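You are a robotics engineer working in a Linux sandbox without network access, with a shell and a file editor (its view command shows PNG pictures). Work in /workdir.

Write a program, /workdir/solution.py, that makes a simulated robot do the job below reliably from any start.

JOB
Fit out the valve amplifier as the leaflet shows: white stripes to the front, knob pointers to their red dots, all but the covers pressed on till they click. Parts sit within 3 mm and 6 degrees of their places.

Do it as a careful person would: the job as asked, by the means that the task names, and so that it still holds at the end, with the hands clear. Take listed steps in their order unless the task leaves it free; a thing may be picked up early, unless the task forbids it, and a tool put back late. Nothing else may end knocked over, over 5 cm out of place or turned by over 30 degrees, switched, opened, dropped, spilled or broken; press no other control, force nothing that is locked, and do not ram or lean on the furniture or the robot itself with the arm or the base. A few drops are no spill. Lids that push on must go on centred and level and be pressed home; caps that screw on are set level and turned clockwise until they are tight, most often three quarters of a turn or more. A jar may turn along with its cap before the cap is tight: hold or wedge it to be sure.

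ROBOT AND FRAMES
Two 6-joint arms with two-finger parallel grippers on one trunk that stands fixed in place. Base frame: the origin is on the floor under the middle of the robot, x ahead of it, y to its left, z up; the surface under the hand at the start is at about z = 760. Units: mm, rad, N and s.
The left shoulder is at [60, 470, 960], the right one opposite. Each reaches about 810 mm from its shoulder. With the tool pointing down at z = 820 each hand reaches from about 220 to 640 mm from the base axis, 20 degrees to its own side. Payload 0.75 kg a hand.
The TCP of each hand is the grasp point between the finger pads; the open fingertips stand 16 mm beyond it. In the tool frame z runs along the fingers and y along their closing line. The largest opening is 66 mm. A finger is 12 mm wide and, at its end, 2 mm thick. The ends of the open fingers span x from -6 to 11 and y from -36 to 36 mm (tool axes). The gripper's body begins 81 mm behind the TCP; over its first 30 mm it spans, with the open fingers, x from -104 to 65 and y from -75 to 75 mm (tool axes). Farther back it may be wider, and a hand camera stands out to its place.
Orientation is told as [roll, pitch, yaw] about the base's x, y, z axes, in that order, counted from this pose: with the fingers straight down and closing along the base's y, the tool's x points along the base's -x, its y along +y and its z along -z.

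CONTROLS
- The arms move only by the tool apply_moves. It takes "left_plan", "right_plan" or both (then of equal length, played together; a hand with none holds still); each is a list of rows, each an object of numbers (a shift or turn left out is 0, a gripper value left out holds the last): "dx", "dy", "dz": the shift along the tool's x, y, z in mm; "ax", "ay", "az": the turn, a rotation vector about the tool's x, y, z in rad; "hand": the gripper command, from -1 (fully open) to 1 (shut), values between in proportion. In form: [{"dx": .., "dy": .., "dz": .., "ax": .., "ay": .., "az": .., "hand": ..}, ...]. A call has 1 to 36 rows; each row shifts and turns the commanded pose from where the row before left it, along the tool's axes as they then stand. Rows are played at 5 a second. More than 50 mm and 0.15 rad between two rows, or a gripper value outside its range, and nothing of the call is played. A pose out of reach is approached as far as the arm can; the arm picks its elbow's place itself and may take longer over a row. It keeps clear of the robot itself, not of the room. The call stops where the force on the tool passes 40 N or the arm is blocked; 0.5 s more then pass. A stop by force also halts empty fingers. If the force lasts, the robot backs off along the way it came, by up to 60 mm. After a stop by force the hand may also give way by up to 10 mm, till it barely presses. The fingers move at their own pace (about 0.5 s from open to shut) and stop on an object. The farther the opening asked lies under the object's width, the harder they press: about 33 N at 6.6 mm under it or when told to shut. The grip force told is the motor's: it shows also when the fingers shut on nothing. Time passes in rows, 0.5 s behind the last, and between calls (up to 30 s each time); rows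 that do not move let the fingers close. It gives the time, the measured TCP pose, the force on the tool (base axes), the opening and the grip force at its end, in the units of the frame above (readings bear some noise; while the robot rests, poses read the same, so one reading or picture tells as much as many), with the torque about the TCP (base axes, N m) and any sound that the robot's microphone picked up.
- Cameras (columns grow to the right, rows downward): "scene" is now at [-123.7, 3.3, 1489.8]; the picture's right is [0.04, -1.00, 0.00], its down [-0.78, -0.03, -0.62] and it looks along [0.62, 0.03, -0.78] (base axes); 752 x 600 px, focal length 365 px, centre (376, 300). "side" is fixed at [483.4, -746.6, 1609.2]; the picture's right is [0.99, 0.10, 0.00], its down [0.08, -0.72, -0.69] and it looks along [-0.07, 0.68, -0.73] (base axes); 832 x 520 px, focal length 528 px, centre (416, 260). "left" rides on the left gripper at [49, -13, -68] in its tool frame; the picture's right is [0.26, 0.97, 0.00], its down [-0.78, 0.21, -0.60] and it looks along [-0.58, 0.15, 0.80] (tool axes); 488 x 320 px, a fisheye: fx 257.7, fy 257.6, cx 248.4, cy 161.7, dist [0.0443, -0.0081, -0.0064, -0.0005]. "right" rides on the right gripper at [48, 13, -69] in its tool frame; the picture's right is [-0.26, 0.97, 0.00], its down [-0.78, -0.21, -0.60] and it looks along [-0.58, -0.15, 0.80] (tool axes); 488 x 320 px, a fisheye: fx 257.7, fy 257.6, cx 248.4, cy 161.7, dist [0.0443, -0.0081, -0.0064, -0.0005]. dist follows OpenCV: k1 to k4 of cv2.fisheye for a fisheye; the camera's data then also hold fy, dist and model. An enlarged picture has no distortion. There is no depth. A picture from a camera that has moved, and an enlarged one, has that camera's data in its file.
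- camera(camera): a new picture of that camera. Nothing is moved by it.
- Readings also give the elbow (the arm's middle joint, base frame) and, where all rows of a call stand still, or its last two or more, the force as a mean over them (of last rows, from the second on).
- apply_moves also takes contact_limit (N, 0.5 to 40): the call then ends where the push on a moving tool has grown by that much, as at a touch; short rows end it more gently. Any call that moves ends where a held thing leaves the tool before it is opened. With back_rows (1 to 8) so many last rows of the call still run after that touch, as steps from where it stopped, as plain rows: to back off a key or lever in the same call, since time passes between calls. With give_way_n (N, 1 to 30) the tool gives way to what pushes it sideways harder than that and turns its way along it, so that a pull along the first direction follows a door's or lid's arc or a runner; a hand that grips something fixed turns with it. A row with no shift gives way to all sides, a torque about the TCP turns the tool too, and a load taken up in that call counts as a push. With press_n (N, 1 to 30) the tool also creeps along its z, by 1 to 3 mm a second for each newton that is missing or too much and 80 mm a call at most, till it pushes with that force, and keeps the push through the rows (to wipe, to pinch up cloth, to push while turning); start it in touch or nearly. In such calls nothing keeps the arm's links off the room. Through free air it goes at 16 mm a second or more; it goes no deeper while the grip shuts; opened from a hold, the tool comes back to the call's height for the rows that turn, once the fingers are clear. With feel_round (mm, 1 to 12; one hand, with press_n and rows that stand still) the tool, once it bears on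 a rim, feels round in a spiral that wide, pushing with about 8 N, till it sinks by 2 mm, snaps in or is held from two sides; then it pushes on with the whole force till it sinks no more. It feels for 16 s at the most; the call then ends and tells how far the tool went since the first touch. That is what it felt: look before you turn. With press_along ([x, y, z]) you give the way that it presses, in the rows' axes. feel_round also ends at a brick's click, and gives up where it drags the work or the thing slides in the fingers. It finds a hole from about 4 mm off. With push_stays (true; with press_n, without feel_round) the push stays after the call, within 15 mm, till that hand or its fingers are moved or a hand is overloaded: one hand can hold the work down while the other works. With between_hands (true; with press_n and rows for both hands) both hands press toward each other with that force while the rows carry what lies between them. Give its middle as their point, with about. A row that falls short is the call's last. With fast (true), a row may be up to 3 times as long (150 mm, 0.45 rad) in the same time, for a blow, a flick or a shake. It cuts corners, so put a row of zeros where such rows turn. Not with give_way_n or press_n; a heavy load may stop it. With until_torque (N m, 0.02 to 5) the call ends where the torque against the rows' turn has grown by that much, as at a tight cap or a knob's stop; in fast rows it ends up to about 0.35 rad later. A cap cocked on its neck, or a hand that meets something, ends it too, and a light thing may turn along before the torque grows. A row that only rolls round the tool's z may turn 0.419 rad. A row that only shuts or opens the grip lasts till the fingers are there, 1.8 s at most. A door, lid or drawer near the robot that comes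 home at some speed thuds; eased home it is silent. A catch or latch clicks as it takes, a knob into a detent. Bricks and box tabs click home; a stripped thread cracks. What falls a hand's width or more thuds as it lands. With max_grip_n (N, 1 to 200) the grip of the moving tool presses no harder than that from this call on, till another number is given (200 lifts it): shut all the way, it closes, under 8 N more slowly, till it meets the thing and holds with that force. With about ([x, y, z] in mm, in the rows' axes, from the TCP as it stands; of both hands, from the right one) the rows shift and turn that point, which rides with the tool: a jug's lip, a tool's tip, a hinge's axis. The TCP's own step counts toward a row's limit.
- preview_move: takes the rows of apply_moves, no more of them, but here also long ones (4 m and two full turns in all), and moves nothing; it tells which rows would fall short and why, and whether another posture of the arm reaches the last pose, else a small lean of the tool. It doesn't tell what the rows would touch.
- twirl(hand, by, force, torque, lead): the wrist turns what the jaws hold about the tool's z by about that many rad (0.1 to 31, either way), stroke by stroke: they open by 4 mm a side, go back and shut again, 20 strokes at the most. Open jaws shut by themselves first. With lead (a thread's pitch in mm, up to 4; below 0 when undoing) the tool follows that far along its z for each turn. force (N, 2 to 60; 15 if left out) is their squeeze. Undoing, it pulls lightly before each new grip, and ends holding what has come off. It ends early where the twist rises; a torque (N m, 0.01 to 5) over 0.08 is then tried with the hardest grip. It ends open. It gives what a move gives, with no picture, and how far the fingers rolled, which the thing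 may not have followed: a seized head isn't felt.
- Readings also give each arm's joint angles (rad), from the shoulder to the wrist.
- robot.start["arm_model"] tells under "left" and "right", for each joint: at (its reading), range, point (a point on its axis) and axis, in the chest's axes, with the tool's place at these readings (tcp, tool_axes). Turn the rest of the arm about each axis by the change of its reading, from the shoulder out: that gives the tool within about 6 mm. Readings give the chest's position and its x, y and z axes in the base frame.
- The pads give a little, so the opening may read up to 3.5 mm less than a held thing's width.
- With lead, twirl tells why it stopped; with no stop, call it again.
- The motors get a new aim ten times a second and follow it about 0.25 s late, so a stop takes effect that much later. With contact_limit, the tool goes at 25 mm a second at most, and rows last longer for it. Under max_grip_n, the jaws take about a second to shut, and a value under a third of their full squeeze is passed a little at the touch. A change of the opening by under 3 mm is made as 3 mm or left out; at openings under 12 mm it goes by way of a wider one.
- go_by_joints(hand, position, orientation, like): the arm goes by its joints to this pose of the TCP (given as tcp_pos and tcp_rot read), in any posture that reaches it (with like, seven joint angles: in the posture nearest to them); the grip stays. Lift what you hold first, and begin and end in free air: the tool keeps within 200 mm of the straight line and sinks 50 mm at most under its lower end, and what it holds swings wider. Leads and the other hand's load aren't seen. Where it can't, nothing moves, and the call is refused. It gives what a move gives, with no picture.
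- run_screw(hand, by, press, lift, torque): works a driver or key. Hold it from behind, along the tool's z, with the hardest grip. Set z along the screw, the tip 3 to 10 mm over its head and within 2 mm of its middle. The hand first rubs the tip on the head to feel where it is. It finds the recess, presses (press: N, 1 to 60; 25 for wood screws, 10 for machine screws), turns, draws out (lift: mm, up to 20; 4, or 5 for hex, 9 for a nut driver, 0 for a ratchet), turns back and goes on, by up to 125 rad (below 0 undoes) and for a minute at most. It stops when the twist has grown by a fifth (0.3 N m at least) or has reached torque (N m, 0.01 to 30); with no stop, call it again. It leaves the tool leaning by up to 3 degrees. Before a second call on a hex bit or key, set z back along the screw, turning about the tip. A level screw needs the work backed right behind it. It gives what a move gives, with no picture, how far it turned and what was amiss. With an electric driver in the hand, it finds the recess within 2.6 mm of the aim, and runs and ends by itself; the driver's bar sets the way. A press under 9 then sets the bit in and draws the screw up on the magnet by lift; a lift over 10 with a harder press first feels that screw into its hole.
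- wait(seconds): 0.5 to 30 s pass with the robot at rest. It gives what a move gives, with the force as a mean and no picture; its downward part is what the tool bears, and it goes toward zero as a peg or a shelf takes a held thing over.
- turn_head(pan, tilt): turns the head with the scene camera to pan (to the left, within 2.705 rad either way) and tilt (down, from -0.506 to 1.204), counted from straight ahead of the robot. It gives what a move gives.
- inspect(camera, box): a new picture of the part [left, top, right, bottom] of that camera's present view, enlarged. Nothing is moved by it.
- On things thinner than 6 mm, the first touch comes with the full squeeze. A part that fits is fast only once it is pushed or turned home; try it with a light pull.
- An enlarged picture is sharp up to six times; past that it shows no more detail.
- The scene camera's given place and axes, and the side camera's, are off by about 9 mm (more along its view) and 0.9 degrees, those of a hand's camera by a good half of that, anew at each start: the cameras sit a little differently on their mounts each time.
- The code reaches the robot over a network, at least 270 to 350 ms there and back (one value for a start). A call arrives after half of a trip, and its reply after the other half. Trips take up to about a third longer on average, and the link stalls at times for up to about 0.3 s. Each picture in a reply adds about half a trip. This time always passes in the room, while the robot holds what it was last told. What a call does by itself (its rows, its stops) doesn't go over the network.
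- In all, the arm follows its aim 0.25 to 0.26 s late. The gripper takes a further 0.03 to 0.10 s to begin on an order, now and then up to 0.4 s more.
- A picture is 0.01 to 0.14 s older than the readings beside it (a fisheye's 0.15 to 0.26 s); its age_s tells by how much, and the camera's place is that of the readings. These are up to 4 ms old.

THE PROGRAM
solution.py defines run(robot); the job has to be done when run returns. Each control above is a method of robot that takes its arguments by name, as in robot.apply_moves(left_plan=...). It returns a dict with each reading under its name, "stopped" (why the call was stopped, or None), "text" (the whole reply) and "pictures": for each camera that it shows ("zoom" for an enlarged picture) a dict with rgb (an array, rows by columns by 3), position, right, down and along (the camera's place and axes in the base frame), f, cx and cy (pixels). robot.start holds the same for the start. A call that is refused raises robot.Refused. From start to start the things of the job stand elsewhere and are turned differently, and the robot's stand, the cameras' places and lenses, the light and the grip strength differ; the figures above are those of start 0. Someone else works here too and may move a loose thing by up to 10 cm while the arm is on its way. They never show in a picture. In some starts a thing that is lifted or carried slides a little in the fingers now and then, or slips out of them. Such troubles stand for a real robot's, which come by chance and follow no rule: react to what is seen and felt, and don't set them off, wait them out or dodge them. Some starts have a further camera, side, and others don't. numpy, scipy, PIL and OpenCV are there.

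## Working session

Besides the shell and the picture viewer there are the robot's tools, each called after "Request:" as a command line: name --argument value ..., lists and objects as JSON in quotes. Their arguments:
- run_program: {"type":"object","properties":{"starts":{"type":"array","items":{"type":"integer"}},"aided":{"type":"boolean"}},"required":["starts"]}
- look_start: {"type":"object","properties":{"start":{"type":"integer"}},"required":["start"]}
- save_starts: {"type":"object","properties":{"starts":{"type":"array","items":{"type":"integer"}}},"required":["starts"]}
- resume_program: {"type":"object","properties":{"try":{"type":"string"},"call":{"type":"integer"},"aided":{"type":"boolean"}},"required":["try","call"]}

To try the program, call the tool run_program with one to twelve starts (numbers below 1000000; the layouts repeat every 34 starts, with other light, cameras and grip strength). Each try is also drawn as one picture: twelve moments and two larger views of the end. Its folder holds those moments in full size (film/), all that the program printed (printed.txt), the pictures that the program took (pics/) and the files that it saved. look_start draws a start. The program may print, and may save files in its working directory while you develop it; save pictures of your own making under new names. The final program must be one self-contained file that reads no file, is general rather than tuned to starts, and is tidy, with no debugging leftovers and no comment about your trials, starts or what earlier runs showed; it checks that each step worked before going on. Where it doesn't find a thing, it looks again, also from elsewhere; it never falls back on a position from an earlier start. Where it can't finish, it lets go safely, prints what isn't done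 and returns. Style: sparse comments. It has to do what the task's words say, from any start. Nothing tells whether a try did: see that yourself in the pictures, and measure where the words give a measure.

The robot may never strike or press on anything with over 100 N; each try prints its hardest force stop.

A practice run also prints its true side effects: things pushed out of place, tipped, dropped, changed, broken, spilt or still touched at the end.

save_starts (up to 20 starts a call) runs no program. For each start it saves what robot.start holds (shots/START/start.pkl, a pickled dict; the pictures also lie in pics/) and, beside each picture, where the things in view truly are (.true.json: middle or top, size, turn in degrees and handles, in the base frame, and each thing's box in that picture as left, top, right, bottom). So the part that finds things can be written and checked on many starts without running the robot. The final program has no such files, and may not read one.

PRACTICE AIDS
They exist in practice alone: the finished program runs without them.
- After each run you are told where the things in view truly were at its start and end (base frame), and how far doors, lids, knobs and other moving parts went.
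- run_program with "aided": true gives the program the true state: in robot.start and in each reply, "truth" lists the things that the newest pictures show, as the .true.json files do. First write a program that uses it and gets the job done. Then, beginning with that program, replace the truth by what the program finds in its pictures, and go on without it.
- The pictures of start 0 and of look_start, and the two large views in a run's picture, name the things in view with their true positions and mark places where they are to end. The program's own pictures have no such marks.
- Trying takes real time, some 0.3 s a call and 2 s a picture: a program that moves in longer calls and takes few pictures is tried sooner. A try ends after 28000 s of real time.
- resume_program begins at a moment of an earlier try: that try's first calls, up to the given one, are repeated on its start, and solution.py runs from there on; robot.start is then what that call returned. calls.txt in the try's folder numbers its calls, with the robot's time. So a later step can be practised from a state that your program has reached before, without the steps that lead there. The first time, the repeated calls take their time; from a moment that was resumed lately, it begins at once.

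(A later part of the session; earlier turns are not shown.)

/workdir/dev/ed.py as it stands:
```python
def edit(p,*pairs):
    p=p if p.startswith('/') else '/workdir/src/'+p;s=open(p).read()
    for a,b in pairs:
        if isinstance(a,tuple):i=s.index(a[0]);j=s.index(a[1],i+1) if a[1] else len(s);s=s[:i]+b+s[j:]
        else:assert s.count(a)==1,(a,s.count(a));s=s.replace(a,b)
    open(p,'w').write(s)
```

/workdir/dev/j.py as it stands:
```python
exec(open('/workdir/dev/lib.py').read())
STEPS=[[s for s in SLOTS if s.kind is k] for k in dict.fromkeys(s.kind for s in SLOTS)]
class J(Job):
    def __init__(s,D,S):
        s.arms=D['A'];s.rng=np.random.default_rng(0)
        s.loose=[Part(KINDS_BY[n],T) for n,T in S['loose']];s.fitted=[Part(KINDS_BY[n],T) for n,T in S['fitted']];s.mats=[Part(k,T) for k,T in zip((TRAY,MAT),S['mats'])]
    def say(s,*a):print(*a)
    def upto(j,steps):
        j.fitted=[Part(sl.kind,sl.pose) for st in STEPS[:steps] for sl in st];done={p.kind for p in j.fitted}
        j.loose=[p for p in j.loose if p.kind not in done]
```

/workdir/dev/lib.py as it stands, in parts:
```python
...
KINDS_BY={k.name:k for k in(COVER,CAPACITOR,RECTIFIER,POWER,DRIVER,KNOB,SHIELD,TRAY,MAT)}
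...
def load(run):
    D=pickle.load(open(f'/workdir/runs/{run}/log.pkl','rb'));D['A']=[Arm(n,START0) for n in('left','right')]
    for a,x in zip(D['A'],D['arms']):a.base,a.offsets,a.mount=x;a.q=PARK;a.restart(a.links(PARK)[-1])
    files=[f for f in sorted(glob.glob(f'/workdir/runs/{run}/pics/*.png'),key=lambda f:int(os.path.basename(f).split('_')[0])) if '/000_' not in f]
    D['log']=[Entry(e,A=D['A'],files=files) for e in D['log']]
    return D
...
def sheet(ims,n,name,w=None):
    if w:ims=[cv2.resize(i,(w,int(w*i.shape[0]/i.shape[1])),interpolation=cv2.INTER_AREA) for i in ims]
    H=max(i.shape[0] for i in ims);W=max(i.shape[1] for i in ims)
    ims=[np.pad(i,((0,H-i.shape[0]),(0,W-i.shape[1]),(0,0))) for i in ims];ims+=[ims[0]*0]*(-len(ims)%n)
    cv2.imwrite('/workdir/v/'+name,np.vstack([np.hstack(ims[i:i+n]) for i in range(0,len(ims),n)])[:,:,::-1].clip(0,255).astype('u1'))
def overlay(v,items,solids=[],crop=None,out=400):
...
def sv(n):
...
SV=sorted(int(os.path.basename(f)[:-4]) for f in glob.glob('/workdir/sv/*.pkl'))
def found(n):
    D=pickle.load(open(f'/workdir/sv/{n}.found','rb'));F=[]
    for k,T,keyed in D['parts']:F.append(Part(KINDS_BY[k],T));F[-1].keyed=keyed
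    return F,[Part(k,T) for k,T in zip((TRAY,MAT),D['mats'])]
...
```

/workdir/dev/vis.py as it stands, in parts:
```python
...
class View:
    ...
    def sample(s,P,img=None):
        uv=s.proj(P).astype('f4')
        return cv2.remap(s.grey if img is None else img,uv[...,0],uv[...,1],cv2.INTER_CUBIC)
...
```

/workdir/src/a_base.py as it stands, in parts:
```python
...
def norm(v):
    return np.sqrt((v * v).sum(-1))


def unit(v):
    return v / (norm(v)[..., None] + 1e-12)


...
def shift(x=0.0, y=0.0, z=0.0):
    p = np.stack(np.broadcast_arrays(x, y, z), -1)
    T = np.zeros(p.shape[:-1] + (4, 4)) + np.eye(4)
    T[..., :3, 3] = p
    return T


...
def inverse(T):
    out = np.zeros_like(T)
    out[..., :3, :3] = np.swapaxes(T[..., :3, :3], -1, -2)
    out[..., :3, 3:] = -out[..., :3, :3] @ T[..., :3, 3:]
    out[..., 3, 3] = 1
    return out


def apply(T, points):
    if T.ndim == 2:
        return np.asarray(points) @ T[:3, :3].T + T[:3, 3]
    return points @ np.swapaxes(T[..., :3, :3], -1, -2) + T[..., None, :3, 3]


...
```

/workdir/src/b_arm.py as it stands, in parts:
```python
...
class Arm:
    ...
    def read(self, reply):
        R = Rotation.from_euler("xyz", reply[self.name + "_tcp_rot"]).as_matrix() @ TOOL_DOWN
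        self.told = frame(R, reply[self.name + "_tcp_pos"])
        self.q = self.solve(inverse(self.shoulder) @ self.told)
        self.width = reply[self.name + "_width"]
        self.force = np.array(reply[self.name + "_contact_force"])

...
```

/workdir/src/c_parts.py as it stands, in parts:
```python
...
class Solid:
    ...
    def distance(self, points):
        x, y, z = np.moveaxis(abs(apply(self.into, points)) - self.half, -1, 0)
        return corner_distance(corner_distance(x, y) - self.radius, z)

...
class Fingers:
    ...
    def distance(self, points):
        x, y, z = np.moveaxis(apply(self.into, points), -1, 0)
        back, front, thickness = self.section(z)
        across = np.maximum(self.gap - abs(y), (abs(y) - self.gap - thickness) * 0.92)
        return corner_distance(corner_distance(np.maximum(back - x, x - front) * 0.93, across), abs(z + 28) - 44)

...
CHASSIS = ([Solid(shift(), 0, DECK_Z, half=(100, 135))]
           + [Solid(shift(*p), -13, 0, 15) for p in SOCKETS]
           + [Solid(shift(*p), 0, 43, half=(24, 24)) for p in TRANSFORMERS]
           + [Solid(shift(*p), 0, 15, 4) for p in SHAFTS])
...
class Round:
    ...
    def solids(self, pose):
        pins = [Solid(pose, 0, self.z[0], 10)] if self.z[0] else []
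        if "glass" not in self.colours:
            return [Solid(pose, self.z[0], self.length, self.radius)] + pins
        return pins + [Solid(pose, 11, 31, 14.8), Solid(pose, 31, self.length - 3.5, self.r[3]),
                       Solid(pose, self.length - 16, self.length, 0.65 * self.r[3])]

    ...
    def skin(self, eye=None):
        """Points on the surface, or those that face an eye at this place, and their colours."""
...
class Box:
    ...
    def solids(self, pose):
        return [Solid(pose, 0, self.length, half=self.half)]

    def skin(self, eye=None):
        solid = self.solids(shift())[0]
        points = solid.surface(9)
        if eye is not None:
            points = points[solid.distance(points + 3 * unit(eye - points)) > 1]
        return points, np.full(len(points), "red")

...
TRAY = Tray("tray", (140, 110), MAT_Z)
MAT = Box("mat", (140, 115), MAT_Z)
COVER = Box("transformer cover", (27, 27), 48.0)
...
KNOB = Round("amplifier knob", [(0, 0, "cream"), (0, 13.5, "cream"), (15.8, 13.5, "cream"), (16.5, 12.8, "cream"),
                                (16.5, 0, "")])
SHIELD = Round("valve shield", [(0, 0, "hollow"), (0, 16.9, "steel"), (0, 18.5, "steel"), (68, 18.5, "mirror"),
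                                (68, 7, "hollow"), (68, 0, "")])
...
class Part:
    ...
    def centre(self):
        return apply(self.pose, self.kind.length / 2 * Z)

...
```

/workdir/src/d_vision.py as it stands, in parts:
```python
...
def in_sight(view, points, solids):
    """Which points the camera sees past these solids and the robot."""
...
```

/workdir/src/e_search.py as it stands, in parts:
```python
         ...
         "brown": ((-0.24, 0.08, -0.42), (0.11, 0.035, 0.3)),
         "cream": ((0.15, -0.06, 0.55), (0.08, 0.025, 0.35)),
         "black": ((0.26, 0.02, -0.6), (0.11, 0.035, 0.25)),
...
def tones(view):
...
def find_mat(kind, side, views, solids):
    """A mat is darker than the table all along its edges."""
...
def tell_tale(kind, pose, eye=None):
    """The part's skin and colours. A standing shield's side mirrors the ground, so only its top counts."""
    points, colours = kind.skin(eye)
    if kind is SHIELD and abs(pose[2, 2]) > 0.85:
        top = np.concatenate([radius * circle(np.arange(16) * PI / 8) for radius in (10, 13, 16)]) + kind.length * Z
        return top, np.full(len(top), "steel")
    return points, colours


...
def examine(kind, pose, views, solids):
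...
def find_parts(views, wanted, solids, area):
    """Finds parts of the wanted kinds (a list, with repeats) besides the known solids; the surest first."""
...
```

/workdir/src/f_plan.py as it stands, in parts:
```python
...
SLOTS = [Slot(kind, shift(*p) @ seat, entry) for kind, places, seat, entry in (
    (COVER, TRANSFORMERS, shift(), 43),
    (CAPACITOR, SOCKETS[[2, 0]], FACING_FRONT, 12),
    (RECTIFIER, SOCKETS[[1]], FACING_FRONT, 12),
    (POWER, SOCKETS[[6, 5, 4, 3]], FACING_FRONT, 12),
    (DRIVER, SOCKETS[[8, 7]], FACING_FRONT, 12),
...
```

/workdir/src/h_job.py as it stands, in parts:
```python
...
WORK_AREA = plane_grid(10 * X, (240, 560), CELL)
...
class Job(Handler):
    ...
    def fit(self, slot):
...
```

Request:
run_program --starts '[136,14,208,238,221,228,227,202,224,204]' --aided true

```text
start 136: the program ran to its end; ended at 209 s after 117 calls; force stops 0; side effects: none; picture: runs/034_start136/film.png
truly, at the start (base frame, mm): transformer cover middle [468.0, -145.0, 792.0], turned -88.0 degrees; transformer cover middle [473.0, -255.0, 792.0], turned -88.0 degrees; power valve middle [275.0, 414.0, 811.0], turned -82.0 degrees; power valve middle [379.0, 355.0, 811.0], turned -82.0 degrees; power valve middle [389.0, 284.0, 811.0], turned -82.0 degrees; power valve middle [473.0, 368.0, 811.0], turned -82.0 degrees; driver valve middle [295.0, 271.0, 799.0], turned -82.0 degrees; driver valve middle [370.0, 427.0, 799.0], turned -82.0 degrees; rectifier valve middle [483.0, 297.0, 817.0], turned -82.0 degrees; capacitor middle [251.0, 337.0, 783.0], turned -51.0 degrees; capacitor middle [320.0, 347.0, 783.0], turned 100.0 degrees; valve shield middle [362.0, -170.0, 786.0], turned -157.0 degrees; valve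 shield middle [373.0, -318.0, 786.0], turned 60.0 degrees; amplifier knob middle [296.0, -140.0, 776.0], turned -107.0 degrees; amplifier knob middle [286.0, -208.0, 776.0], turned -88.0 degrees; amplifier knob middle [289.0, -278.0, 776.0], turned -88.0 degrees
truly, at the end (base frame, mm): transformer cover middle [468.0, -145.0, 792.0], turned -88.0 degrees; transformer cover middle [473.0, -255.0, 792.0], turned -88.0 degrees; power valve middle [275.0, 414.0, 811.0], turned -82.0 degrees; power valve middle [379.0, 355.0, 811.0], turned -82.0 degrees; power valve middle [389.0, 284.0, 811.0], turned -82.0 degrees; power valve middle [473.0, 368.0, 811.0], turned -82.0 degrees; driver valve middle [295.0, 271.0, 799.0], turned -82.0 degrees; driver valve middle [370.0, 427.0, 799.0], turned -82.0 degrees; rectifier valve middle [483.0, 297.0, 817.0], turned -82.0 degrees; capacitor middle [251.0, 337.0, 783.0], turned -51.0 degrees; capacitor middle [320.0, 347.0, 783.0], turned 100.0 degrees; valve shield middle [362.0, -170.0, 786.0], turned -157.0 degrees; valve shield middle [373.0, -318.0, 786.0], turned 60.0 degrees; amplifier knob middle [296.0, -140.0, 776.0], turned -107.0 degrees; amplifier knob middle [286.0, -208.0, 776.0], turned -88.0 degrees; amplifier knob middle [289.0, -278.0, 776.0], turned -88.0 degrees

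start 14: the program ran to its end; ended at 209 s after 117 calls; force stops 0; side effects: none; picture: runs/034_start14/film.png
truly, at the start (base frame, mm): transformer cover middle [575.0, -108.0, 792.0], turned -89.0 degrees; transformer cover middle [572.0, -199.0, 792.0], turned -165.0 degrees; power valve middle [363.0, 610.0, 775.0], turned 92.0 degrees; power valve middle [480.0, 405.0, 811.0], turned -90.0 degrees; power valve middle [465.0, 307.0, 783.0], turned 20.0 degrees; power valve middle [575.0, 405.0, 811.0], turned -90.0 degrees; driver valve middle [385.0, 333.0, 799.0], turned -90.0 degrees; driver valve middle [480.0, 477.0, 799.0], turned -90.0 degrees; rectifier valve middle [575.0, 333.0, 817.0], turned -90.0 degrees; capacitor middle [388.0, 441.0, 783.0], turned 54.0 degrees; capacitor middle [615.0, 463.0, 783.0], turned -31.0 degrees; valve shield middle [450.0, -158.0, 786.0], turned -127.0 degrees; valve shield middle [580.0, -276.0, 786.0], turned -167.0 degrees; amplifier knob middle [390.0, -96.0, 776.0], turned -89.0 degrees; amplifier knob middle [391.0, -166.0, 776.0], turned -89.0 degrees; amplifier knob middle [406.0, -222.0, 776.0], turned 19.0 degrees
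truly, at the end (base frame, mm): transformer cover middle [575.0, -108.0, 792.0], turned -89.0 degrees; transformer cover middle [572.0, -199.0, 792.0], turned -165.0 degrees; power valve middle [363.0, 610.0, 775.0], turned 92.0 degrees; power valve middle [480.0, 405.0, 811.0], turned -90.0 degrees; power valve middle [465.0, 307.0, 783.0], turned 20.0 degrees; power valve middle [575.0, 405.0, 811.0], turned -90.0 degrees; driver valve middle [385.0, 333.0, 799.0], turned -90.0 degrees; driver valve middle [480.0, 477.0, 799.0], turned -90.0 degrees; rectifier valve middle [575.0, 333.0, 817.0], turned -90.0 degrees; capacitor middle [388.0, 441.0, 783.0], turned 54.0 degrees; capacitor middle [615.0, 463.0, 783.0], turned -31.0 degrees; valve shield middle [450.0, -158.0, 786.0], turned -127.0 degrees; valve shield middle [580.0, -276.0, 786.0], turned -167.0 degrees; amplifier knob middle [390.0, -96.0, 776.0], turned -89.0 degrees; amplifier knob middle [391.0, -166.0, 776.0], turned -89.0 degrees; amplifier knob middle [406.0, -222.0, 776.0], turned 19.0 degrees

start 208: the program ran to its end; ended at 222 s after 117 calls; force stops 0; side effects: none; picture: runs/034_start208/film.png
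truly, at the start (base frame, mm): transformer cover middle [531.0, -219.0, 792.0], turned -31.0 degrees; transformer cover middle [520.0, -315.0, 792.0], turned -90.0 degrees; power valve middle [335.0, 389.0, 811.0], turned -90.0 degrees; power valve middle [438.0, 300.0, 813.0], turned 72.0 degrees; power valve middle [430.0, 244.0, 811.0], turned -90.0 degrees; power valve middle [525.0, 316.0, 811.0], turned -90.0 degrees; driver valve middle [335.0, 245.0, 799.0], turned -90.0 degrees; driver valve middle [430.0, 388.0, 799.0], turned -90.0 degrees; rectifier valve middle [525.0, 244.0, 817.0], turned -90.0 degrees; capacitor middle [378.0, 312.0, 783.0], turned -110.0 degrees; capacitor middle [486.0, 402.0, 783.0], turned 20.0 degrees; valve shield middle [432.0, -146.0, 787.0], turned 80.0 degrees; valve shield middle [434.0, -260.0, 786.0], turned -61.0 degrees; amplifier knob middle [335.0, -190.0, 776.0], turned -90.0 degrees; amplifier knob middle [335.0, -260.0, 776.0], turned -90.0 degrees; amplifier knob middle [351.0, -342.0, 776.0], turned 44.0 degrees
truly, at the end (base frame, mm): transformer cover middle [531.0, -219.0, 792.0], turned -31.0 degrees; transformer cover middle [520.0, -315.0, 792.0], turned -90.0 degrees; power valve middle [335.0, 389.0, 811.0], turned -90.0 degrees; power valve middle [438.0, 300.0, 813.0], turned 72.0 degrees; power valve middle [430.0, 244.0, 811.0], turned -90.0 degrees; power valve middle [525.0, 316.0, 811.0], turned -90.0 degrees; driver valve middle [335.0, 245.0, 799.0], turned -90.0 degrees; driver valve middle [430.0, 388.0, 799.0], turned -90.0 degrees; rectifier valve middle [525.0, 244.0, 817.0], turned -90.0 degrees; capacitor middle [378.0, 312.0, 783.0], turned -110.0 degrees; capacitor middle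 [486.0, 402.0, 783.0], turned 20.0 degrees; valve shield middle [432.0, -146.0, 787.0], turned 80.0 degrees; valve shield middle [434.0, -260.0, 786.0], turned -61.0 degrees; amplifier knob middle [335.0, -190.0, 776.0], turned -90.0 degrees; amplifier knob middle [335.0, -260.0, 776.0], turned -90.0 degrees; amplifier knob middle [351.0, -342.0, 776.0], turned 44.0 degrees

start 238: the program ran to its end; ended at 217 s after 117 calls; force stops 0; side effects: none; picture: runs/034_start238/film.png
truly, at the start (base frame, mm): transformer cover middle [468.0, -145.0, 792.0], turned -88.0 degrees; transformer cover middle [473.0, -255.0, 792.0], turned -88.0 degrees; power valve middle [276.0, 414.0, 811.0], turned -82.0 degrees; power valve middle [379.0, 355.0, 811.0], turned -82.0 degrees; power valve middle [389.0, 284.0, 811.0], turned -82.0 degrees; power valve middle [473.0, 368.0, 811.0], turned -82.0 degrees; driver valve middle [295.0, 271.0, 799.0], turned -82.0 degrees; driver valve middle [370.0, 427.0, 799.0], turned -82.0 degrees; rectifier valve middle [483.0, 297.0, 817.0], turned -82.0 degrees; capacitor middle [251.0, 337.0, 783.0], turned -51.0 degrees; capacitor middle [320.0, 346.0, 783.0], turned 100.0 degrees; valve shield middle [362.0, -170.0, 786.0], turned -157.0 degrees; valve shield middle [373.0, -318.0, 786.0], turned 60.0 degrees; amplifier knob middle [296.0, -140.0, 776.0], turned -107.0 degrees; amplifier knob middle [286.0, -208.0, 776.0], turned -88.0 degrees; amplifier knob middle [289.0, -278.0, 776.0], turned -88.0 degrees
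truly, at the end (base frame, mm): transformer cover middle [468.0, -145.0, 792.0], turned -88.0 degrees; transformer cover middle [473.0, -255.0, 792.0], turned -88.0 degrees; power valve middle [276.0, 414.0, 811.0], turned -82.0 degrees; power valve middle [379.0, 355.0, 811.0], turned -82.0 degrees; power valve middle [389.0, 284.0, 811.0], turned -82.0 degrees; power valve middle [473.0, 368.0, 811.0], turned -82.0 degrees; driver valve middle [295.0, 271.0, 799.0], turned -82.0 degrees; driver valve middle [370.0, 427.0, 799.0], turned -82.0 degrees; rectifier valve middle [483.0, 297.0, 817.0], turned -82.0 degrees; capacitor middle [251.0, 337.0, 783.0], turned -51.0 degrees; capacitor middle [320.0, 346.0, 783.0], turned 100.0 degrees; valve shield middle [362.0, -170.0, 786.0], turned -157.0 degrees; valve shield middle [373.0, -318.0, 786.0], turned 60.0 degrees; amplifier knob middle [296.0, -140.0, 776.0], turned -107.0 degrees; amplifier knob middle [286.0, -208.0, 776.0], turned -88.0 degrees; amplifier knob middle [289.0, -278.0, 776.0], turned -88.0 degrees

start 221: the program ran to its end; ended at 213 s after 117 calls; force stops 0; side effects: none; picture: runs/034_start221/film.png
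truly, at the start (base frame, mm): transformer cover middle [524.0, -114.0, 792.0], turned -90.0 degrees; transformer cover middle [525.0, -224.0, 792.0], turned -90.0 degrees; power valve middle [342.0, 487.0, 811.0], turned -88.0 degrees; power valve middle [439.0, 418.0, 811.0], turned -88.0 degrees; power valve middle [423.0, 317.0, 783.0], turned -5.0 degrees; power valve middle [534.0, 421.0, 811.0], turned -88.0 degrees; driver valve middle [346.0, 343.0, 799.0], turned -88.0 degrees; driver valve middle [437.0, 490.0, 799.0], turned -88.0 degrees; rectifier valve middle [536.0, 349.0, 817.0], turned -88.0 degrees; capacitor middle [344.0, 415.0, 801.0], turned -88.0 degrees; capacitor middle [532.0, 493.0, 801.0], turned -88.0 degrees; valve shield middle [398.0, -151.0, 786.0], turned 69.0 degrees; valve shield middle [466.0, -205.0, 786.0], turned 65.0 degrees; amplifier knob middle [320.0, -84.0, 776.0], turned -7.0 degrees; amplifier knob middle [340.0, -171.0, 776.0], turned -90.0 degrees; amplifier knob middle [340.0, -241.0, 776.0], turned -90.0 degrees
truly, at the end (base frame, mm): transformer cover middle [524.0, -114.0, 792.0], turned -90.0 degrees; transformer cover middle [525.0, -224.0, 792.0], turned -90.0 degrees; power valve middle [342.0, 487.0, 811.0], turned -88.0 degrees; power valve middle [439.0, 418.0, 811.0], turned -88.0 degrees; power valve middle [423.0, 317.0, 783.0], turned -5.0 degrees; power valve middle [534.0, 421.0, 811.0], turned -88.0 degrees; driver valve middle [346.0, 343.0, 799.0], turned -88.0 degrees; driver valve middle [437.0, 490.0, 799.0], turned -88.0 degrees; rectifier valve middle [536.0, 349.0, 817.0], turned -88.0 degrees; capacitor middle [344.0, 415.0, 801.0], turned -88.0 degrees; capacitor middle [532.0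, 493.0, 801.0], turned -88.0 degrees; valve shield middle [398.0, -151.0, 786.0], turned 69.0 degrees; valve shield middle [466.0, -205.0, 786.0], turned 65.0 degrees; amplifier knob middle [320.0, -84.0, 776.0], turned -7.0 degrees; amplifier knob middle [340.0, -171.0, 776.0], turned -90.0 degrees; amplifier knob middle [340.0, -241.0, 776.0], turned -90.0 degrees

start 228: the program ran to its end; ended at 207 s after 117 calls; force stops 0; side effects: none; picture: runs/034_start228/film.png
truly, at the start (base frame, mm): transformer cover middle [487.0, -179.0, 792.0], turned -92.0 degrees; transformer cover middle [483.0, -289.0, 792.0], turned -92.0 degrees; power valve middle [291.0, 411.0, 811.0], turned -86.0 degrees; power valve middle [391.0, 346.0, 811.0], turned -86.0 degrees; power valve middle [396.0, 274.0, 811.0], turned -86.0 degrees; power valve middle [486.0, 353.0, 811.0], turned -86.0 degrees; driver valve middle [301.0, 268.0, 799.0], turned -86.0 degrees; driver valve middle [386.0, 418.0, 799.0], turned -86.0 degrees; rectifier valve middle [491.0, 281.0, 817.0], turned -86.0 degrees; capacitor middle [343.0, 342.0, 783.0], turned -120.0 degrees; capacitor middle [480.0, 425.0, 801.0], turned -86.0 degrees; valve shield middle [417.0, -137.0, 786.0], turned 28.0 degrees; valve shield middle [413.0, -246.0, 786.0], turned 158.0 degrees; amplifier knob middle [303.0, -157.0, 776.0], turned -92.0 degrees; amplifier knob middle [314.0, -219.0, 776.0], turned -153.0 degrees; amplifier knob middle [298.0, -297.0, 776.0], turned -92.0 degrees
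truly, at the end (base frame, mm): transformer cover middle [487.0, -179.0, 792.0], turned -92.0 degrees; transformer cover middle [483.0, -289.0, 792.0], turned -92.0 degrees; power valve middle [291.0, 411.0, 811.0], turned -86.0 degrees; power valve middle [391.0, 346.0, 811.0], turned -86.0 degrees; power valve middle [396.0, 274.0, 811.0], turned -86.0 degrees; power valve middle [486.0, 353.0, 811.0], turned -86.0 degrees; driver valve middle [301.0, 268.0, 799.0], turned -86.0 degrees; driver valve middle [386.0, 418.0, 799.0], turned -86.0 degrees; rectifier valve middle [491.0, 281.0, 817.0], turned -86.0 degrees; capacitor middle [343.0, 342.0, 783.0], turned -120.0 degrees; capacitor middle [480.0, 425.0, 801.0], turned -86.0 degrees; valve shield middle [417.0, -137.0, 786.0], turned 28.0 degrees; valve shield middle [413.0, -246.0, 786.0], turned 158.0 degrees; amplifier knob middle [303.0, -157.0, 776.0], turned -92.0 degrees; amplifier knob middle [314.0, -219.0, 776.0], turned -153.0 degrees; amplifier knob middle [298.0, -297.0, 776.0], turned -92.0 degrees

start 227: the program ran to its end; ended at 217 s after 117 calls; force stops 0; side effects: none; picture: runs/034_start227/film.png
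truly, at the start (base frame, mm): transformer cover middle [577.0, -261.0, 792.0], turned -90.0 degrees; transformer cover middle [577.0, -371.0, 792.0], turned -90.0 degrees; power valve middle [397.0, 294.0, 782.0], turned -61.0 degrees; power valve middle [478.0, 255.0, 811.0], turned -85.0 degrees; power valve middle [483.0, 184.0, 811.0], turned -85.0 degrees; power valve middle [572.0, 263.0, 811.0], turned -85.0 degrees; driver valve middle [389.0, 176.0, 799.0], turned -85.0 degrees; driver valve middle [472.0, 327.0, 799.0], turned -85.0 degrees; rectifier valve middle [558.0, 189.0, 817.0], turned -62.0 degrees; capacitor middle [383.0, 248.0, 801.0], turned -85.0 degrees; capacitor middle [509.0, 341.0, 783.0], turned 152.0 degrees; valve shield middle [506.0, -221.0, 786.0], turned 49.0 degrees; valve shield middle [509.0, -396.0, 786.0], turned -168.0 degrees; amplifier knob middle [407.0, -264.0, 776.0], turned -129.0 degrees; amplifier knob middle [392.0, -317.0, 776.0], turned -90.0 degrees; amplifier knob middle [395.0, -406.0, 776.0], turned 79.0 degrees
truly, at the end (base frame, mm): transformer cover middle [577.0, -261.0, 792.0], turned -90.0 degrees; transformer cover middle [577.0, -371.0, 792.0], turned -90.0 degrees; power valve middle [397.0, 294.0, 782.0], turned -61.0 degrees; power valve middle [478.0, 255.0, 811.0], turned -85.0 degrees; power valve middle [483.0, 184.0, 811.0], turned -85.0 degrees; power valve middle [572.0, 263.0, 811.0], turned -85.0 degrees; driver valve middle [389.0, 176.0, 799.0], turned -85.0 degrees; driver valve middle [472.0, 327.0, 799.0], turned -85.0 degrees; rectifier valve middle [558.0, 189.0, 817.0], turned -62.0 degrees; capacitor middle [383.0, 248.0, 801.0], turned -85.0 degrees; capacitor middle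 [509.0, 341.0, 783.0], turned 152.0 degrees; valve shield middle [506.0, -221.0, 786.0], turned 49.0 degrees; valve shield middle [509.0, -396.0, 786.0], turned -168.0 degrees; amplifier knob middle [407.0, -264.0, 776.0], turned -129.0 degrees; amplifier knob middle [392.0, -317.0, 776.0], turned -90.0 degrees; amplifier knob middle [395.0, -406.0, 776.0], turned 79.0 degrees

start 202: the program ran to its end; ended at 215 s after 117 calls; force stops 0; side effects: none; picture: runs/034_start202/film.png
truly, at the start (base frame, mm): transformer cover middle [481.0, -155.0, 792.0], turned -92.0 degrees; transformer cover middle [492.0, -278.0, 792.0], turned 157.0 degrees; power valve middle [295.0, 443.0, 811.0], turned -93.0 degrees; power valve middle [386.0, 366.0, 811.0], turned -93.0 degrees; power valve middle [382.0, 294.0, 811.0], turned -93.0 degrees; power valve middle [481.0, 361.0, 811.0], turned -93.0 degrees; driver valve middle [287.0, 299.0, 799.0], turned -93.0 degrees; driver valve middle [390.0, 438.0, 799.0], turned -93.0 degrees; rectifier valve middle [477.0, 289.0, 817.0], turned -93.0 degrees; capacitor middle [436.0, 444.0, 783.0], turned -79.0 degrees; capacitor middle [432.0, 350.0, 783.0], turned 96.0 degrees; valve shield middle [405.0, -181.0, 786.0], turned -47.0 degrees; valve shield middle [381.0, -309.0, 786.0], turned -125.0 degrees; amplifier knob middle [298.0, -159.0, 776.0], turned -99.0 degrees; amplifier knob middle [294.0, -204.0, 776.0], turned -92.0 degrees; amplifier knob middle [292.0, -274.0, 776.0], turned -92.0 degrees
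truly, at the end (base frame, mm): transformer cover middle [481.0, -155.0, 792.0], turned -92.0 degrees; transformer cover middle [492.0, -278.0, 792.0], turned 157.0 degrees; power valve middle [295.0, 443.0, 811.0], turned -93.0 degrees; power valve middle [386.0, 366.0, 811.0], turned -93.0 degrees; power valve middle [382.0, 294.0, 811.0], turned -93.0 degrees; power valve middle [481.0, 361.0, 811.0], turned -93.0 degrees; driver valve middle [287.0, 299.0, 799.0], turned -93.0 degrees; driver valve middle [390.0, 438.0, 799.0], turned -93.0 degrees; rectifier valve middle [477.0, 289.0, 817.0], turned -93.0 degrees; capacitor middle [436.0, 444.0, 783.0], turned -79.0 degrees; capacitor middle [432.0, 350.0, 783.0], turned 96.0 degrees; valve shield middle [405.0, -181.0, 786.0], turned -47.0 degrees; valve shield middle [381.0, -309.0, 786.0], turned -125.0 degrees; amplifier knob middle [298.0, -159.0, 776.0], turned -99.0 degrees; amplifier knob middle [294.0, -204.0, 776.0], turned -92.0 degrees; amplifier knob middle [292.0, -274.0, 776.0], turned -92.0 degrees

start 224: the program ran to its end; ended at 209 s after 118 calls; force stops 0; side effects: none; picture: runs/034_start224/film.png
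truly, at the start (base frame, mm): transformer cover middle [571.0, -213.0, 792.0], turned -91.0 degrees; transformer cover middle [570.0, -323.0, 792.0], turned -91.0 degrees; power valve middle [395.0, 379.0, 811.0], turned -89.0 degrees; power valve middle [492.0, 309.0, 811.0], turned -89.0 degrees; power valve middle [484.0, 276.0, 782.0], turned 80.0 degrees; power valve middle [587.0, 312.0, 811.0], turned -89.0 degrees; driver valve middle [399.0, 235.0, 799.0], turned -89.0 degrees; driver valve middle [490.0, 381.0, 799.0], turned -89.0 degrees; rectifier valve middle [589.0, 240.0, 817.0], turned -89.0 degrees; capacitor middle [435.0, 314.0, 783.0], turned -108.0 degrees; capacitor middle [522.0, 368.0, 783.0], turned 170.0 degrees; valve shield middle [481.0, -198.0, 802.0], turned -91.0 degrees; valve shield middle [489.0, -375.0, 786.0], turned 108.0 degrees; amplifier knob middle [403.0, -196.0, 776.0], turned 144.0 degrees; amplifier knob middle [386.0, -267.0, 776.0], turned -91.0 degrees; amplifier knob middle [385.0, -337.0, 776.0], turned -91.0 degrees
truly, at the end (base frame, mm): transformer cover middle [571.0, -213.0, 792.0], turned -91.0 degrees; transformer cover middle [570.0, -323.0, 792.0], turned -91.0 degrees; power valve middle [395.0, 379.0, 811.0], turned -89.0 degrees; power valve middle [492.0, 309.0, 811.0], turned -89.0 degrees; power valve middle [484.0, 276.0, 782.0], turned 80.0 degrees; power valve middle [587.0, 312.0, 811.0], turned -89.0 degrees; driver valve middle [399.0, 235.0, 799.0], turned -89.0 degrees; driver valve middle [490.0, 381.0, 799.0], turned -89.0 degrees; rectifier valve middle [589.0, 240.0, 817.0], turned -89.0 degrees; capacitor middle [435.0, 314.0, 783.0], turned -108.0 degrees; capacitor middle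 [522.0, 368.0, 783.0], turned 170.0 degrees; valve shield middle [481.0, -198.0, 802.0], turned -91.0 degrees; valve shield middle [489.0, -375.0, 786.0], turned 108.0 degrees; amplifier knob middle [403.0, -196.0, 776.0], turned 144.0 degrees; amplifier knob middle [386.0, -267.0, 776.0], turned -91.0 degrees; amplifier knob middle [385.0, -337.0, 776.0], turned -91.0 degrees

start 204: the program ran to its end; ended at 211 s after 117 calls; force stops 0; side effects: none; picture: runs/034_start204/film.png
truly, at the start (base frame, mm): transformer cover middle [468.0, -145.0, 792.0], turned -88.0 degrees; transformer cover middle [473.0, -255.0, 792.0], turned -88.0 degrees; power valve middle [276.0, 414.0, 811.0], turned -82.0 degrees; power valve middle [379.0, 355.0, 811.0], turned -82.0 degrees; power valve middle [389.0, 284.0, 811.0], turned -82.0 degrees; power valve middle [473.0, 368.0, 811.0], turned -82.0 degrees; driver valve middle [295.0, 271.0, 799.0], turned -82.0 degrees; driver valve middle [370.0, 427.0, 799.0], turned -82.0 degrees; rectifier valve middle [483.0, 297.0, 817.0], turned -82.0 degrees; capacitor middle [251.0, 337.0, 783.0], turned -51.0 degrees; capacitor middle [320.0, 346.0, 783.0], turned 100.0 degrees; valve shield middle [362.0, -170.0, 786.0], turned -157.0 degrees; valve shield middle [373.0, -318.0, 786.0], turned 60.0 degrees; amplifier knob middle [296.0, -140.0, 776.0], turned -107.0 degrees; amplifier knob middle [286.0, -208.0, 776.0], turned -88.0 degrees; amplifier knob middle [289.0, -278.0, 776.0], turned -88.0 degrees
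truly, at the end (base frame, mm): transformer cover middle [468.0, -145.0, 792.0], turned -88.0 degrees; transformer cover middle [473.0, -255.0, 792.0], turned -88.0 degrees; power valve middle [276.0, 414.0, 811.0], turned -82.0 degrees; power valve middle [379.0, 355.0, 811.0], turned -82.0 degrees; power valve middle [389.0, 284.0, 811.0], turned -82.0 degrees; power valve middle [473.0, 368.0, 811.0], turned -82.0 degrees; driver valve middle [295.0, 271.0, 799.0], turned -82.0 degrees; driver valve middle [370.0, 427.0, 799.0], turned -82.0 degrees; rectifier valve middle [483.0, 297.0, 817.0], turned -82.0 degrees; capacitor middle [251.0, 337.0, 783.0], turned -51.0 degrees; capacitor middle [320.0, 346.0, 783.0], turned 100.0 degrees; valve shield middle [362.0, -170.0, 786.0], turned -157.0 degrees; valve shield middle [373.0, -318.0, 786.0], turned 60.0 degrees; amplifier knob middle [296.0, -140.0, 776.0], turned -107.0 degrees; amplifier knob middle [286.0, -208.0, 776.0], turned -88.0 degrees; amplifier knob middle [289.0, -278.0, 776.0], turned -88.0 degrees
```

```bash
cd /workdir && ls runs/034_start136/pics | head -3; cat > dev/mksv.py <<'E'
# saves the survey pictures of a run with the true middles: sv/N.pkl (parts are filled in by t_find3)
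exec(open('/workdir/dev/lib.py').read())
for r in sys.argv[1:]:
    r=os.path.basename(r);D=load(r);n=int(r.split('start')[1]);V=[]
    for i in D['surveys'][0]['views']:
        e=D['log'][i];v=e['v'];pic={k:x for k,x in e['pic'].items() if k not in('rgb','call')}
        pic['jpg']=cv2.imencode('.jpg',v.rgb,[cv2.IMWRITE_JPEG_QUALITY,97,cv2.IMWRITE_JPEG_SAMPLING_FACTOR,cv2.IMWRITE_JPEG_SAMPLING_FACTOR_444])[1]
        V.append((pic,v.pose,e['cam'],v.robot))
    tr={}
    for e in D['log']:
        for t in e['truth'] or []:
            if t['name'] in KINDS_BY and not any(norm(np.array(t['centre'])-c)<5 for c in tr):tr[tuple(t['centre'])]=t
    pickle.dump(dict(views=V,parts=[],arms=D['arms'],truth=[(t['name'],apply(D['W'],t['centre']),t['tilt']) for t in tr.values()]),open(f'/workdir/sv/{n if n>=100 else n+1000}.pkl','wb'))
    print(n,len(V),len(tr),open(f'/workdir/runs/{r}/notes.txt').read().split('\n')[:2])
E
python3 dev/mksv.py runs/034_*
cat > dev/t_find3.py <<'E'
exec(open('/workdir/dev/lib.py').read())
from multiprocessing import Pool
def truth(n):
    S=pickle.load(open(f'/workdir/sv/{n}.pkl','rb'))
    if 'truth' in S:return [(KINDS_BY[k],c) for k,c,_ in S['truth']]
    return [(KINDS_BY[p[0]],apply(p[1],KINDS_BY[p[0]].length/2*Z)) for p in S['parts']]
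def one(n):
    cv2.setNumThreads(1);V,P,A=sv(n);t=time.time();T=truth(n)
    M=[find_mat(k,side,V,CHASSIS) for k,side in((TRAY,1),(MAT,-1))];F=find_parts(V,[s.kind for s in SLOTS],CHASSIS+TRAY.solids(M[0].pose)+MAT.solids(M[1].pose),WORK_AREA);o=[]
    for f in F:
        d=min(norm(c-f.centre) for k,c in T if k is f.kind)
        if d>(2 if P else 16):o.append(f'WRONG {f.kind.name[:7]} {f.centre.round()} d{d:.1f} s{f.score:.2f}')
    pickle.dump(dict(parts=[(f.kind.name,f.pose,f.keyed) for f in F],mats=[m.pose for m in M]),open(f'/workdir/sv/{n}.found','wb'))
    low=' '.join(f"{k.name.split()[-1 if k in(COVER,KNOB,SHIELD) else 0][:4]} {min([f.score for f in F if f.kind is k],default=0):.2f}" for k in dict.fromkeys(s.kind for s in SLOTS))
    return f"{n}: {len(F)} {time.time()-t:.0f}s {low} {o}"
if __name__=='__main__':
    with Pool(2) as p:print(*p.map(one,list(map(int,sys.argv[1:])) or SV,1),sep='\n')
E
OMP_NUM_THREADS=1 python3 dev/t_find3.py 136 1014 208 238 221 228 227 202 224 204
```

```text
000_left.json
000_left.png
000_right.json
136 19 16 ['[52|1] cal 7 1.83', '[98|3] cal 7 1.4']
14 19 16 ['[50|2] cal 7 1.8', '[96|3] cal 8 2.15']
202 19 16 ['[53|1] cal 8 1.7', '[100|3] cal 7 1.64']
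204 19 16 ['[53|2] cal 8 1.83', '[100|3] cal 7 1.42']
208 19 16 ['[56|1] cal 7 1.72', '[105|3] cal 8 1.6']
221 19 16 ['[52|2] cal 8 1.25', '[100|3] cal 8 1.59']
224 19 16 ['[51|2] cal 8 1.61', '[96|3] cal 8 1.6']
227 19 16 ['[53|1] cal 8 1.71', '[100|3] cal 8 1.55']
228 19 16 ['[52|2] cal 8 1.39', '[98|3] cal 7 1.81']
238 19 16 ['[54|2] cal 8 2.06', '[101|3] cal 8 1.75']
136: 13 62s cove 0.54 capa 0.39 rect 0.37 powe 0.37 driv 0.37 knob 0.00 shie 0.32 []
1014: 16 52s cove 0.57 capa 0.39 rect 0.38 powe 0.37 driv 0.35 knob 0.46 shie 0.40 []
208: 13 64s cove 0.60 capa 0.40 rect 0.34 powe 0.33 driv 0.30 knob 0.00 shie 0.37 []
238: 14 69s cove 0.58 capa 0.38 rect 0.34 powe 0.34 driv 0.31 knob 0.34 shie 0.30 []
221: 16 54s cove 0.52 capa 0.45 rect 0.39 powe 0.39 driv 0.34 knob 0.27 shie 0.39 []
228: 16 50s cove 0.64 capa 0.48 rect 0.45 powe 0.44 driv 0.38 knob 0.37 shie 0.39 []
227: 16 54s cove 0.61 capa 0.52 rect 0.45 powe 0.39 driv 0.37 knob 0.31 shie 0.34 []
202: 16 55s cove 0.56 capa 0.45 rect 0.41 powe 0.40 driv 0.36 knob 0.32 shie 0.30 []
224: 16 52s cove 0.56 capa 0.41 rect 0.42 powe 0.40 driv 0.34 knob 0.34 shie 0.37 []
204: 16 54s cove 0.58 capa 0.39 rect 0.40 powe 0.39 driv 0.34 knob 0.37 shie 0.37 []
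```

```bash
cd /workdir && cat > /tmp/a.py <<'E'
exec(open('/workdir/dev/lib.py').read().replace("__main__","x"))
ims=[]
for n in (136,208,238,221,227,1014,0,3,7):
    V,P,A=sv(n);S=pickle.load(open(f'/workdir/sv/{n}.pkl','rb'))
    F,M=found(n)
    solids=CHASSIS+[s for p in M+[f for f in F if f.kind is not KNOB] for s in p.solids()]
    if 'truth' in S:
        off=np.median([min((f.centre-c for k,c,_ in S['truth'] if k==f.kind.name),key=norm) for f in F if f.centre[1]<0],0)
        C=[(c+off)*[1,1,0]+8*Z for k,c,_ in S['truth'] if 'knob' in k]
    else:C=[p.pose[:3,3] for p in P if p.kind is KNOB]
    top=[];side=[];sc=[]
    for c in C:
        s=examine(KNOB,shift(*c),V,solids);sc.append((round(s.score,2),round(s.fit.share,2),s.fit.count))
        for v,pose in s.fit.by_view.items():
            pts,_=KNOB.skin(apply(inverse(pose),v.pose[:3,3]));w=apply(pose,pts);ok=in_sight(v,w,solids)
            t=v.sample(tones(v),w)
            if (ok&(pts[:,2]>16)).sum()>5:top.append(np.median(t[ok&(pts[:,2]>16)],0))
            if (ok&(pts[:,2]<16)).sum()>5:side.append(np.median(t[ok&(pts[:,2]<16)],0))
    print(n,sc,'top',np.median(top,0),np.std(top,0),'side',np.median(side,0),np.std(side,0))
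    if n in(136,208,238,227):
        vs=list(s.fit.by_view)[:8];ims+=[overlay(v,[],crop=(c+8*Z,70),out=150) for v in vs]+[np.zeros((150,150,3))]*(8-len(vs))
sheet(ims,8,'a.png')
E
OMP_NUM_THREADS=1 python3 /tmp/a.py
```

```text
136 [(np.float64(0.37), np.float64(0.58), 375), (np.float64(0.33), np.float64(0.62), 378), (np.float64(0.3), np.float64(0.57), 330)] top [ 0.28 -0.05  0.6 ] [0.06 0.02 0.11] side [ 0.05 -0.03 -0.05] [0.05 0.01 0.14]
208 [(np.float64(0.27), np.float64(0.55), 405), (np.float64(0.28), np.float64(0.55), 366), (np.float64(0.29), np.float64(0.58), 357)] top [ 0.23 -0.04  0.52] [0.04 0.03 0.31] side [ 0.03 -0.03 -0.17] [0.07 0.01 0.18]
238 [(np.float64(0.34), np.float64(0.65), 426), (np.float64(0.34), np.float64(0.61), 338), (np.float64(0.3), np.float64(0.56), 354)] top [ 0.25 -0.06  0.6 ] [0.05 0.03 0.26] side [ 0.04 -0.03 -0.15] [0.05 0.01 0.21]
221 [(np.float64(0.27), np.float64(0.47), 510), (np.float64(0.28), np.float64(0.57), 394), (np.float64(0.29), np.float64(0.62), 395)] top [ 0.23 -0.04  0.56] [0.07 0.02 0.27] side [ 0.05 -0.02 -0.06] [0.07 0.01 0.18]
227 [(np.float64(0.35), np.float64(0.53), 371), (np.float64(0.37), np.float64(0.55), 404), (np.float64(0.31), np.float64(0.49), 406)] top [ 0.12 -0.05  0.59] [0.02 0.01 0.06] side [ 0.05 -0.04 -0.1 ] [0.03 0.01 0.14]
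1014 [(np.float64(0.49), np.float64(0.52), 432), (np.float64(0.52), np.float64(0.55), 400), (np.float64(0.45), np.float64(0.52), 402)] top [ 0.19 -0.05  0.61] [0.02 0.01 0.06] side [ 0.1  -0.04 -0.04] [0.05 0.01 0.16]
0 [(np.float64(0.54), np.float64(0.66), 256), (np.float64(0.54), np.float64(0.63), 234), (np.float64(0.49), np.float64(0.59), 234)] top [ 0.15 -0.06  0.61] [0.03 0.01 0.07] side [ 0.06 -0.04 -0.24] [0.04 0.01 0.14]
3 [(np.float64(0.54), np.float64(0.68), 278), (np.float64(0.52), np.float64(0.59), 290), (np.float64(0.51), np.float64(0.62), 251)] top [ 0.17 -0.06  0.56] [0.02 0.01 0.06] side [ 0.03 -0.03 -0.12] [0.03 0.   0.09]
7 [(np.float64(0.5), np.float64(0.6), 265), (np.float64(0.52), np.float64(0.63), 236), (np.float64(0.52), np.float64(0.61), 236)] top [ 0.12 -0.05  0.62] [0.02 0.   0.08] side [ 0.05 -0.04 -0.  ] [0.02 0.01 0.11]
```

View /workdir/v/a.png

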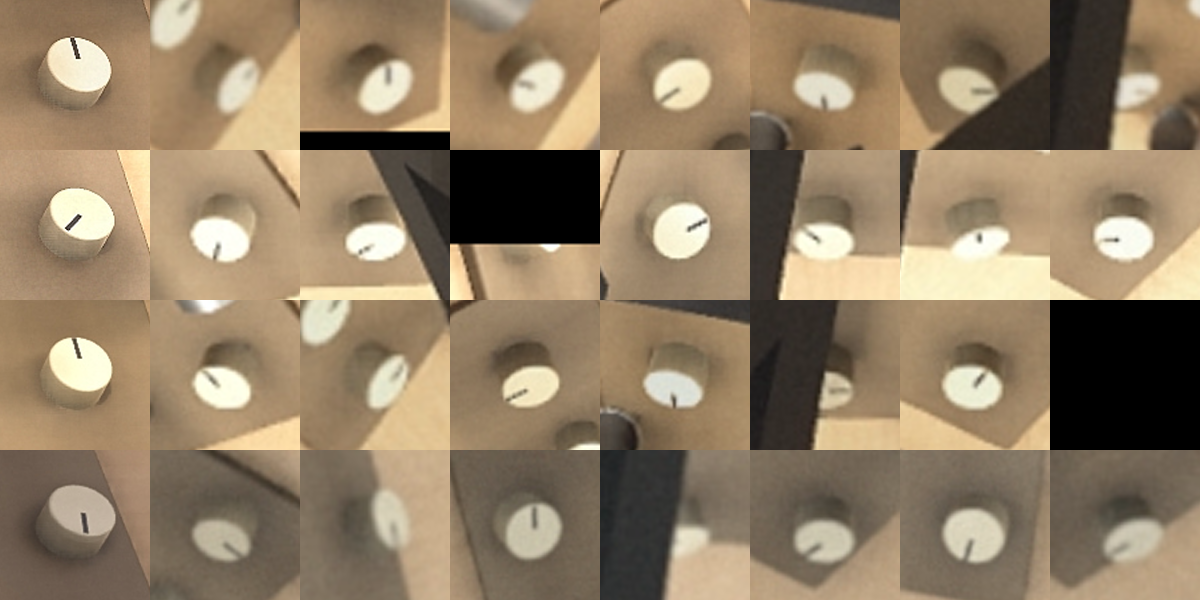

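```bash
cd /workdir && python3 - <<'E'
exec(open('dev/ed.py').read())
edit('e_search.py',
('''"cream": ((0.15, -0.06, 0.55), (0.08, 0.025, 0.35)),''','''"cream": ((0.19, -0.05, 0.56), (0.09, 0.028, 0.32)),'''),
('''    """The part's skin and colours. A standing shield's side mirrors the ground, so only its top counts."""
    points, colours = kind.skin(eye)
''','''    """The part's skin and colours. The side of a knob or a standing shield looks like the ground, so only the top counts."""
    points, colours = kind.skin(eye)
    if kind is KNOB:
        lit = kind.solids(pose)[0].distance(apply(pose, points) + 3 * Z) > 1.8
        return points[lit], colours[lit]
'''))
E
(OMP_NUM_THREADS=1 python3 dev/t_find3.py 136 208 238 221 227 224 0 3 > /tmp/o.txt 2>&1; cat /tmp/o.txt)
cat > /tmp/a.py <<'E'
exec(open('/workdir/dev/j.py').read())
seen={}
for r in sorted(glob.glob('/workdir/runs/0[23]*/log.pkl')):
    n=int(r.split('start')[1].split('/')[0])%34
    try:D=pickle.load(open(r,'rb'));S=D['surveys'][0];S['loose']
    except Exception:continue
    if len(S['loose'])>=13:seen[n]=(S['loose'],S['mats'],D.get('still',[]))
for n in SV:
    if n%1000%34 not in seen and n!=1014:
        F,M=found(n);seen[n%34]=([(p.kind.name,p.pose) for p in F],[m.pose for m in M],[])
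print(sorted(seen))
for n,(L,M,still) in sorted(seen.items()):
    o=[]
    for name,T in L:
        p=Part(KINDS_BY[name],T)
        if p.upright:continue
        m=Part(*((TRAY,M[0]) if p.centre[1]>0 else (MAT,M[1])));s=m.solids()[0]
        way=unit(np.cross(T[:3,2],Z));d=np.arange(0,200)[:,None]
        best=min(((np.argmax(s.distance(p.centre*[1,1,0]+4*Z+sg*way*d)>0),sg) for sg in(1,-1)))
        if best[0]<35:o.append(f'{name[:8]} {p.centre.round()} run {best[0]} way {(best[1]*way)[:2]}')
    print(n,o)
E
python3 /tmp/a.py
```

```text
136: 16 54s cove 0.54 capa 0.39 rect 0.37 powe 0.37 driv 0.37 knob 0.66 shie 0.32 []
208: 16 58s cove 0.60 capa 0.40 rect 0.34 powe 0.33 driv 0.30 knob 0.60 shie 0.37 []
238: 16 59s cove 0.58 capa 0.38 rect 0.34 powe 0.34 driv 0.31 knob 0.61 shie 0.30 []
221: 16 43s cove 0.52 capa 0.45 rect 0.39 powe 0.39 driv 0.34 knob 0.58 shie 0.39 []
227: 16 43s cove 0.61 capa 0.52 rect 0.45 powe 0.39 driv 0.37 knob 0.48 shie 0.34 []
224: 16 46s cove 0.56 capa 0.41 rect 0.42 powe 0.40 driv 0.34 knob 0.60 shie 0.37 []
0: 16 24s cove 0.65 capa 0.42 rect 0.48 powe 0.42 driv 0.38 knob 0.64 shie 0.46 []
3: 16 26s cove 0.61 capa 0.40 rect 0.45 powe 0.45 driv 0.36 knob 0.75 shie 0.37 []
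[0, 1, 2, 3, 4, 5, 6, 7, 8, 9, 10, 11, 12, 13, 14, 15, 16, 17, 18, 19, 20, 21, 22, 23, 24, 25, 26, 32]
0 ['capacito [-61. 272.  22.] run 0 way [0.99 0.14]', 'capacito [-129.  262.   22.] run 0 way [0.8 0.6]', 'valve sh [  -9. -393.   27.] run 0 way [0.14 0.99]']
1 ['capacito [ 78. 361.  23.] run 0 way [-0.74 -0.67]', 'valve sh [-149. -208.   25.] run 0 way [-0.11  0.99]']
2 []
3 ['capacito [-121.  246.   23.] run 21 way [-0.62 -0.79]', 'capacito [126. 355.  23.] run 0 way [-0.91 -0.41]', 'valve sh [   7. -188.   26.] run 0 way [-0.29 -0.96]']
4 ['valve sh [   3. -170.   27.] run 7 way [-1.    0.09]', 'capacito [ 56. 376.  23.] run 0 way [-0.89 -0.45]']
5 []
6 ['capacito [ 72. 340.  23.] run 0 way [-0.98 -0.2 ]', 'capacito [-40. 337.  23.] run 0 way [ 0.78 -0.62]', 'power va [-33. 295.  22.] run 0 way [ 0.84 -0.54]']
7 ['capacito [-65. 274.  23.] run 0 way [ 0.99 -0.17]', 'valve sh [  -7. -218.   27.] run 0 way [ 0.76 -0.65]', 'valve sh [  33. -373.   27.] run 0 way [0.11 0.99]', 'driver v [-59. 161.  15.] run 0 way [ 0.12 -0.99]']
8 ['capacito [115. 350.  23.] run 26 way [ 0.8 -0.6]']
9 ['capacito [ 64. 273.  24.] run 0 way [-0.92  0.39]', 'valve sh [  -8. -386.   26.] run 0 way [-0.08  1.  ]']
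10 ['valve sh [  32. -211.   26.] run 0 way [-0.31 -0.95]']
11 ['capacito [123. 372.  23.] run 0 way [-1.   -0.09]']
12 ['capacito [ 74. 382.  22.] run 11 way [-0.71  0.7 ]', 'driver v [-65. 264.  24.] run 0 way [ 0.98 -0.18]']
13 []
14 ['valve sh [ -28. -283.   26.] run 0 way [ 0.84 -0.54]', 'capacito [133. 338.  23.] run 7 way [ 0.86 -0.51]', 'power va [-119.  485.   15.] run 0 way [-0.07  1.  ]', 'power va [-16. 182.  23.] run 0 way [0.53 0.85]', 'valve sh [ 103. -401.   26.] run 0 way [-0.39  0.92]']
15 ['valve sh [  15. -396.   27.] run 8 way [-0.83 -0.56]', 'capacito [-99. 255.  22.] run 0 way [0.95 0.32]']
16 ['capacito [142. 374.  22.] run 0 way [-0.59 -0.81]', 'driver v [-59. 190.  23.] run 0 way [-0.19  0.98]']
17 ['power va [ -6. 191.  23.] run 21 way [-0.9  -0.45]']
18 ['capacito [ 56. 368.  22.] run 32 way [-0.67  0.74]']
19 ['rectifie [ 68. 152.  18.] run 0 way [ 0.01 -1.  ]']
20 ['capacito [-45. 288.  23.] run 0 way [ 0.89 -0.46]', 'valve sh [  10. -400.   27.] run 31 way [ 0.96 -0.27]']
21 ['valve sh [   1. -199.   27.] run 0 way [ 0.35 -0.93]', 'valve sh [   2. -404.   27.] run 6 way [-0.96 -0.28]', 'capacito [ 70. 351.  23.] run 0 way [-0.92 -0.4 ]']
22 ['valve sh [ -27. -192.   27.] run 0 way [-0.53 -0.85]']
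23 []
24 []
25 ['rectifie [117. 151.  18.] run 0 way [-0.06 -1.  ]', 'capacito [121. 373.  22.] run 0 way [-0.86 -0.51]']
26 ['valve sh [ -39. -178.   27.] run 16 way [0.84 0.54]']
32 ['capacito [ 56. 369.  23.] run 30 way [0.07 1.  ]', 'valve sh [  26. -257.   26.] run 0 way [-0.79 -0.62]', 'valve sh [   1. -384.   27.] run 26 way [ 0.82 -0.57]']
```

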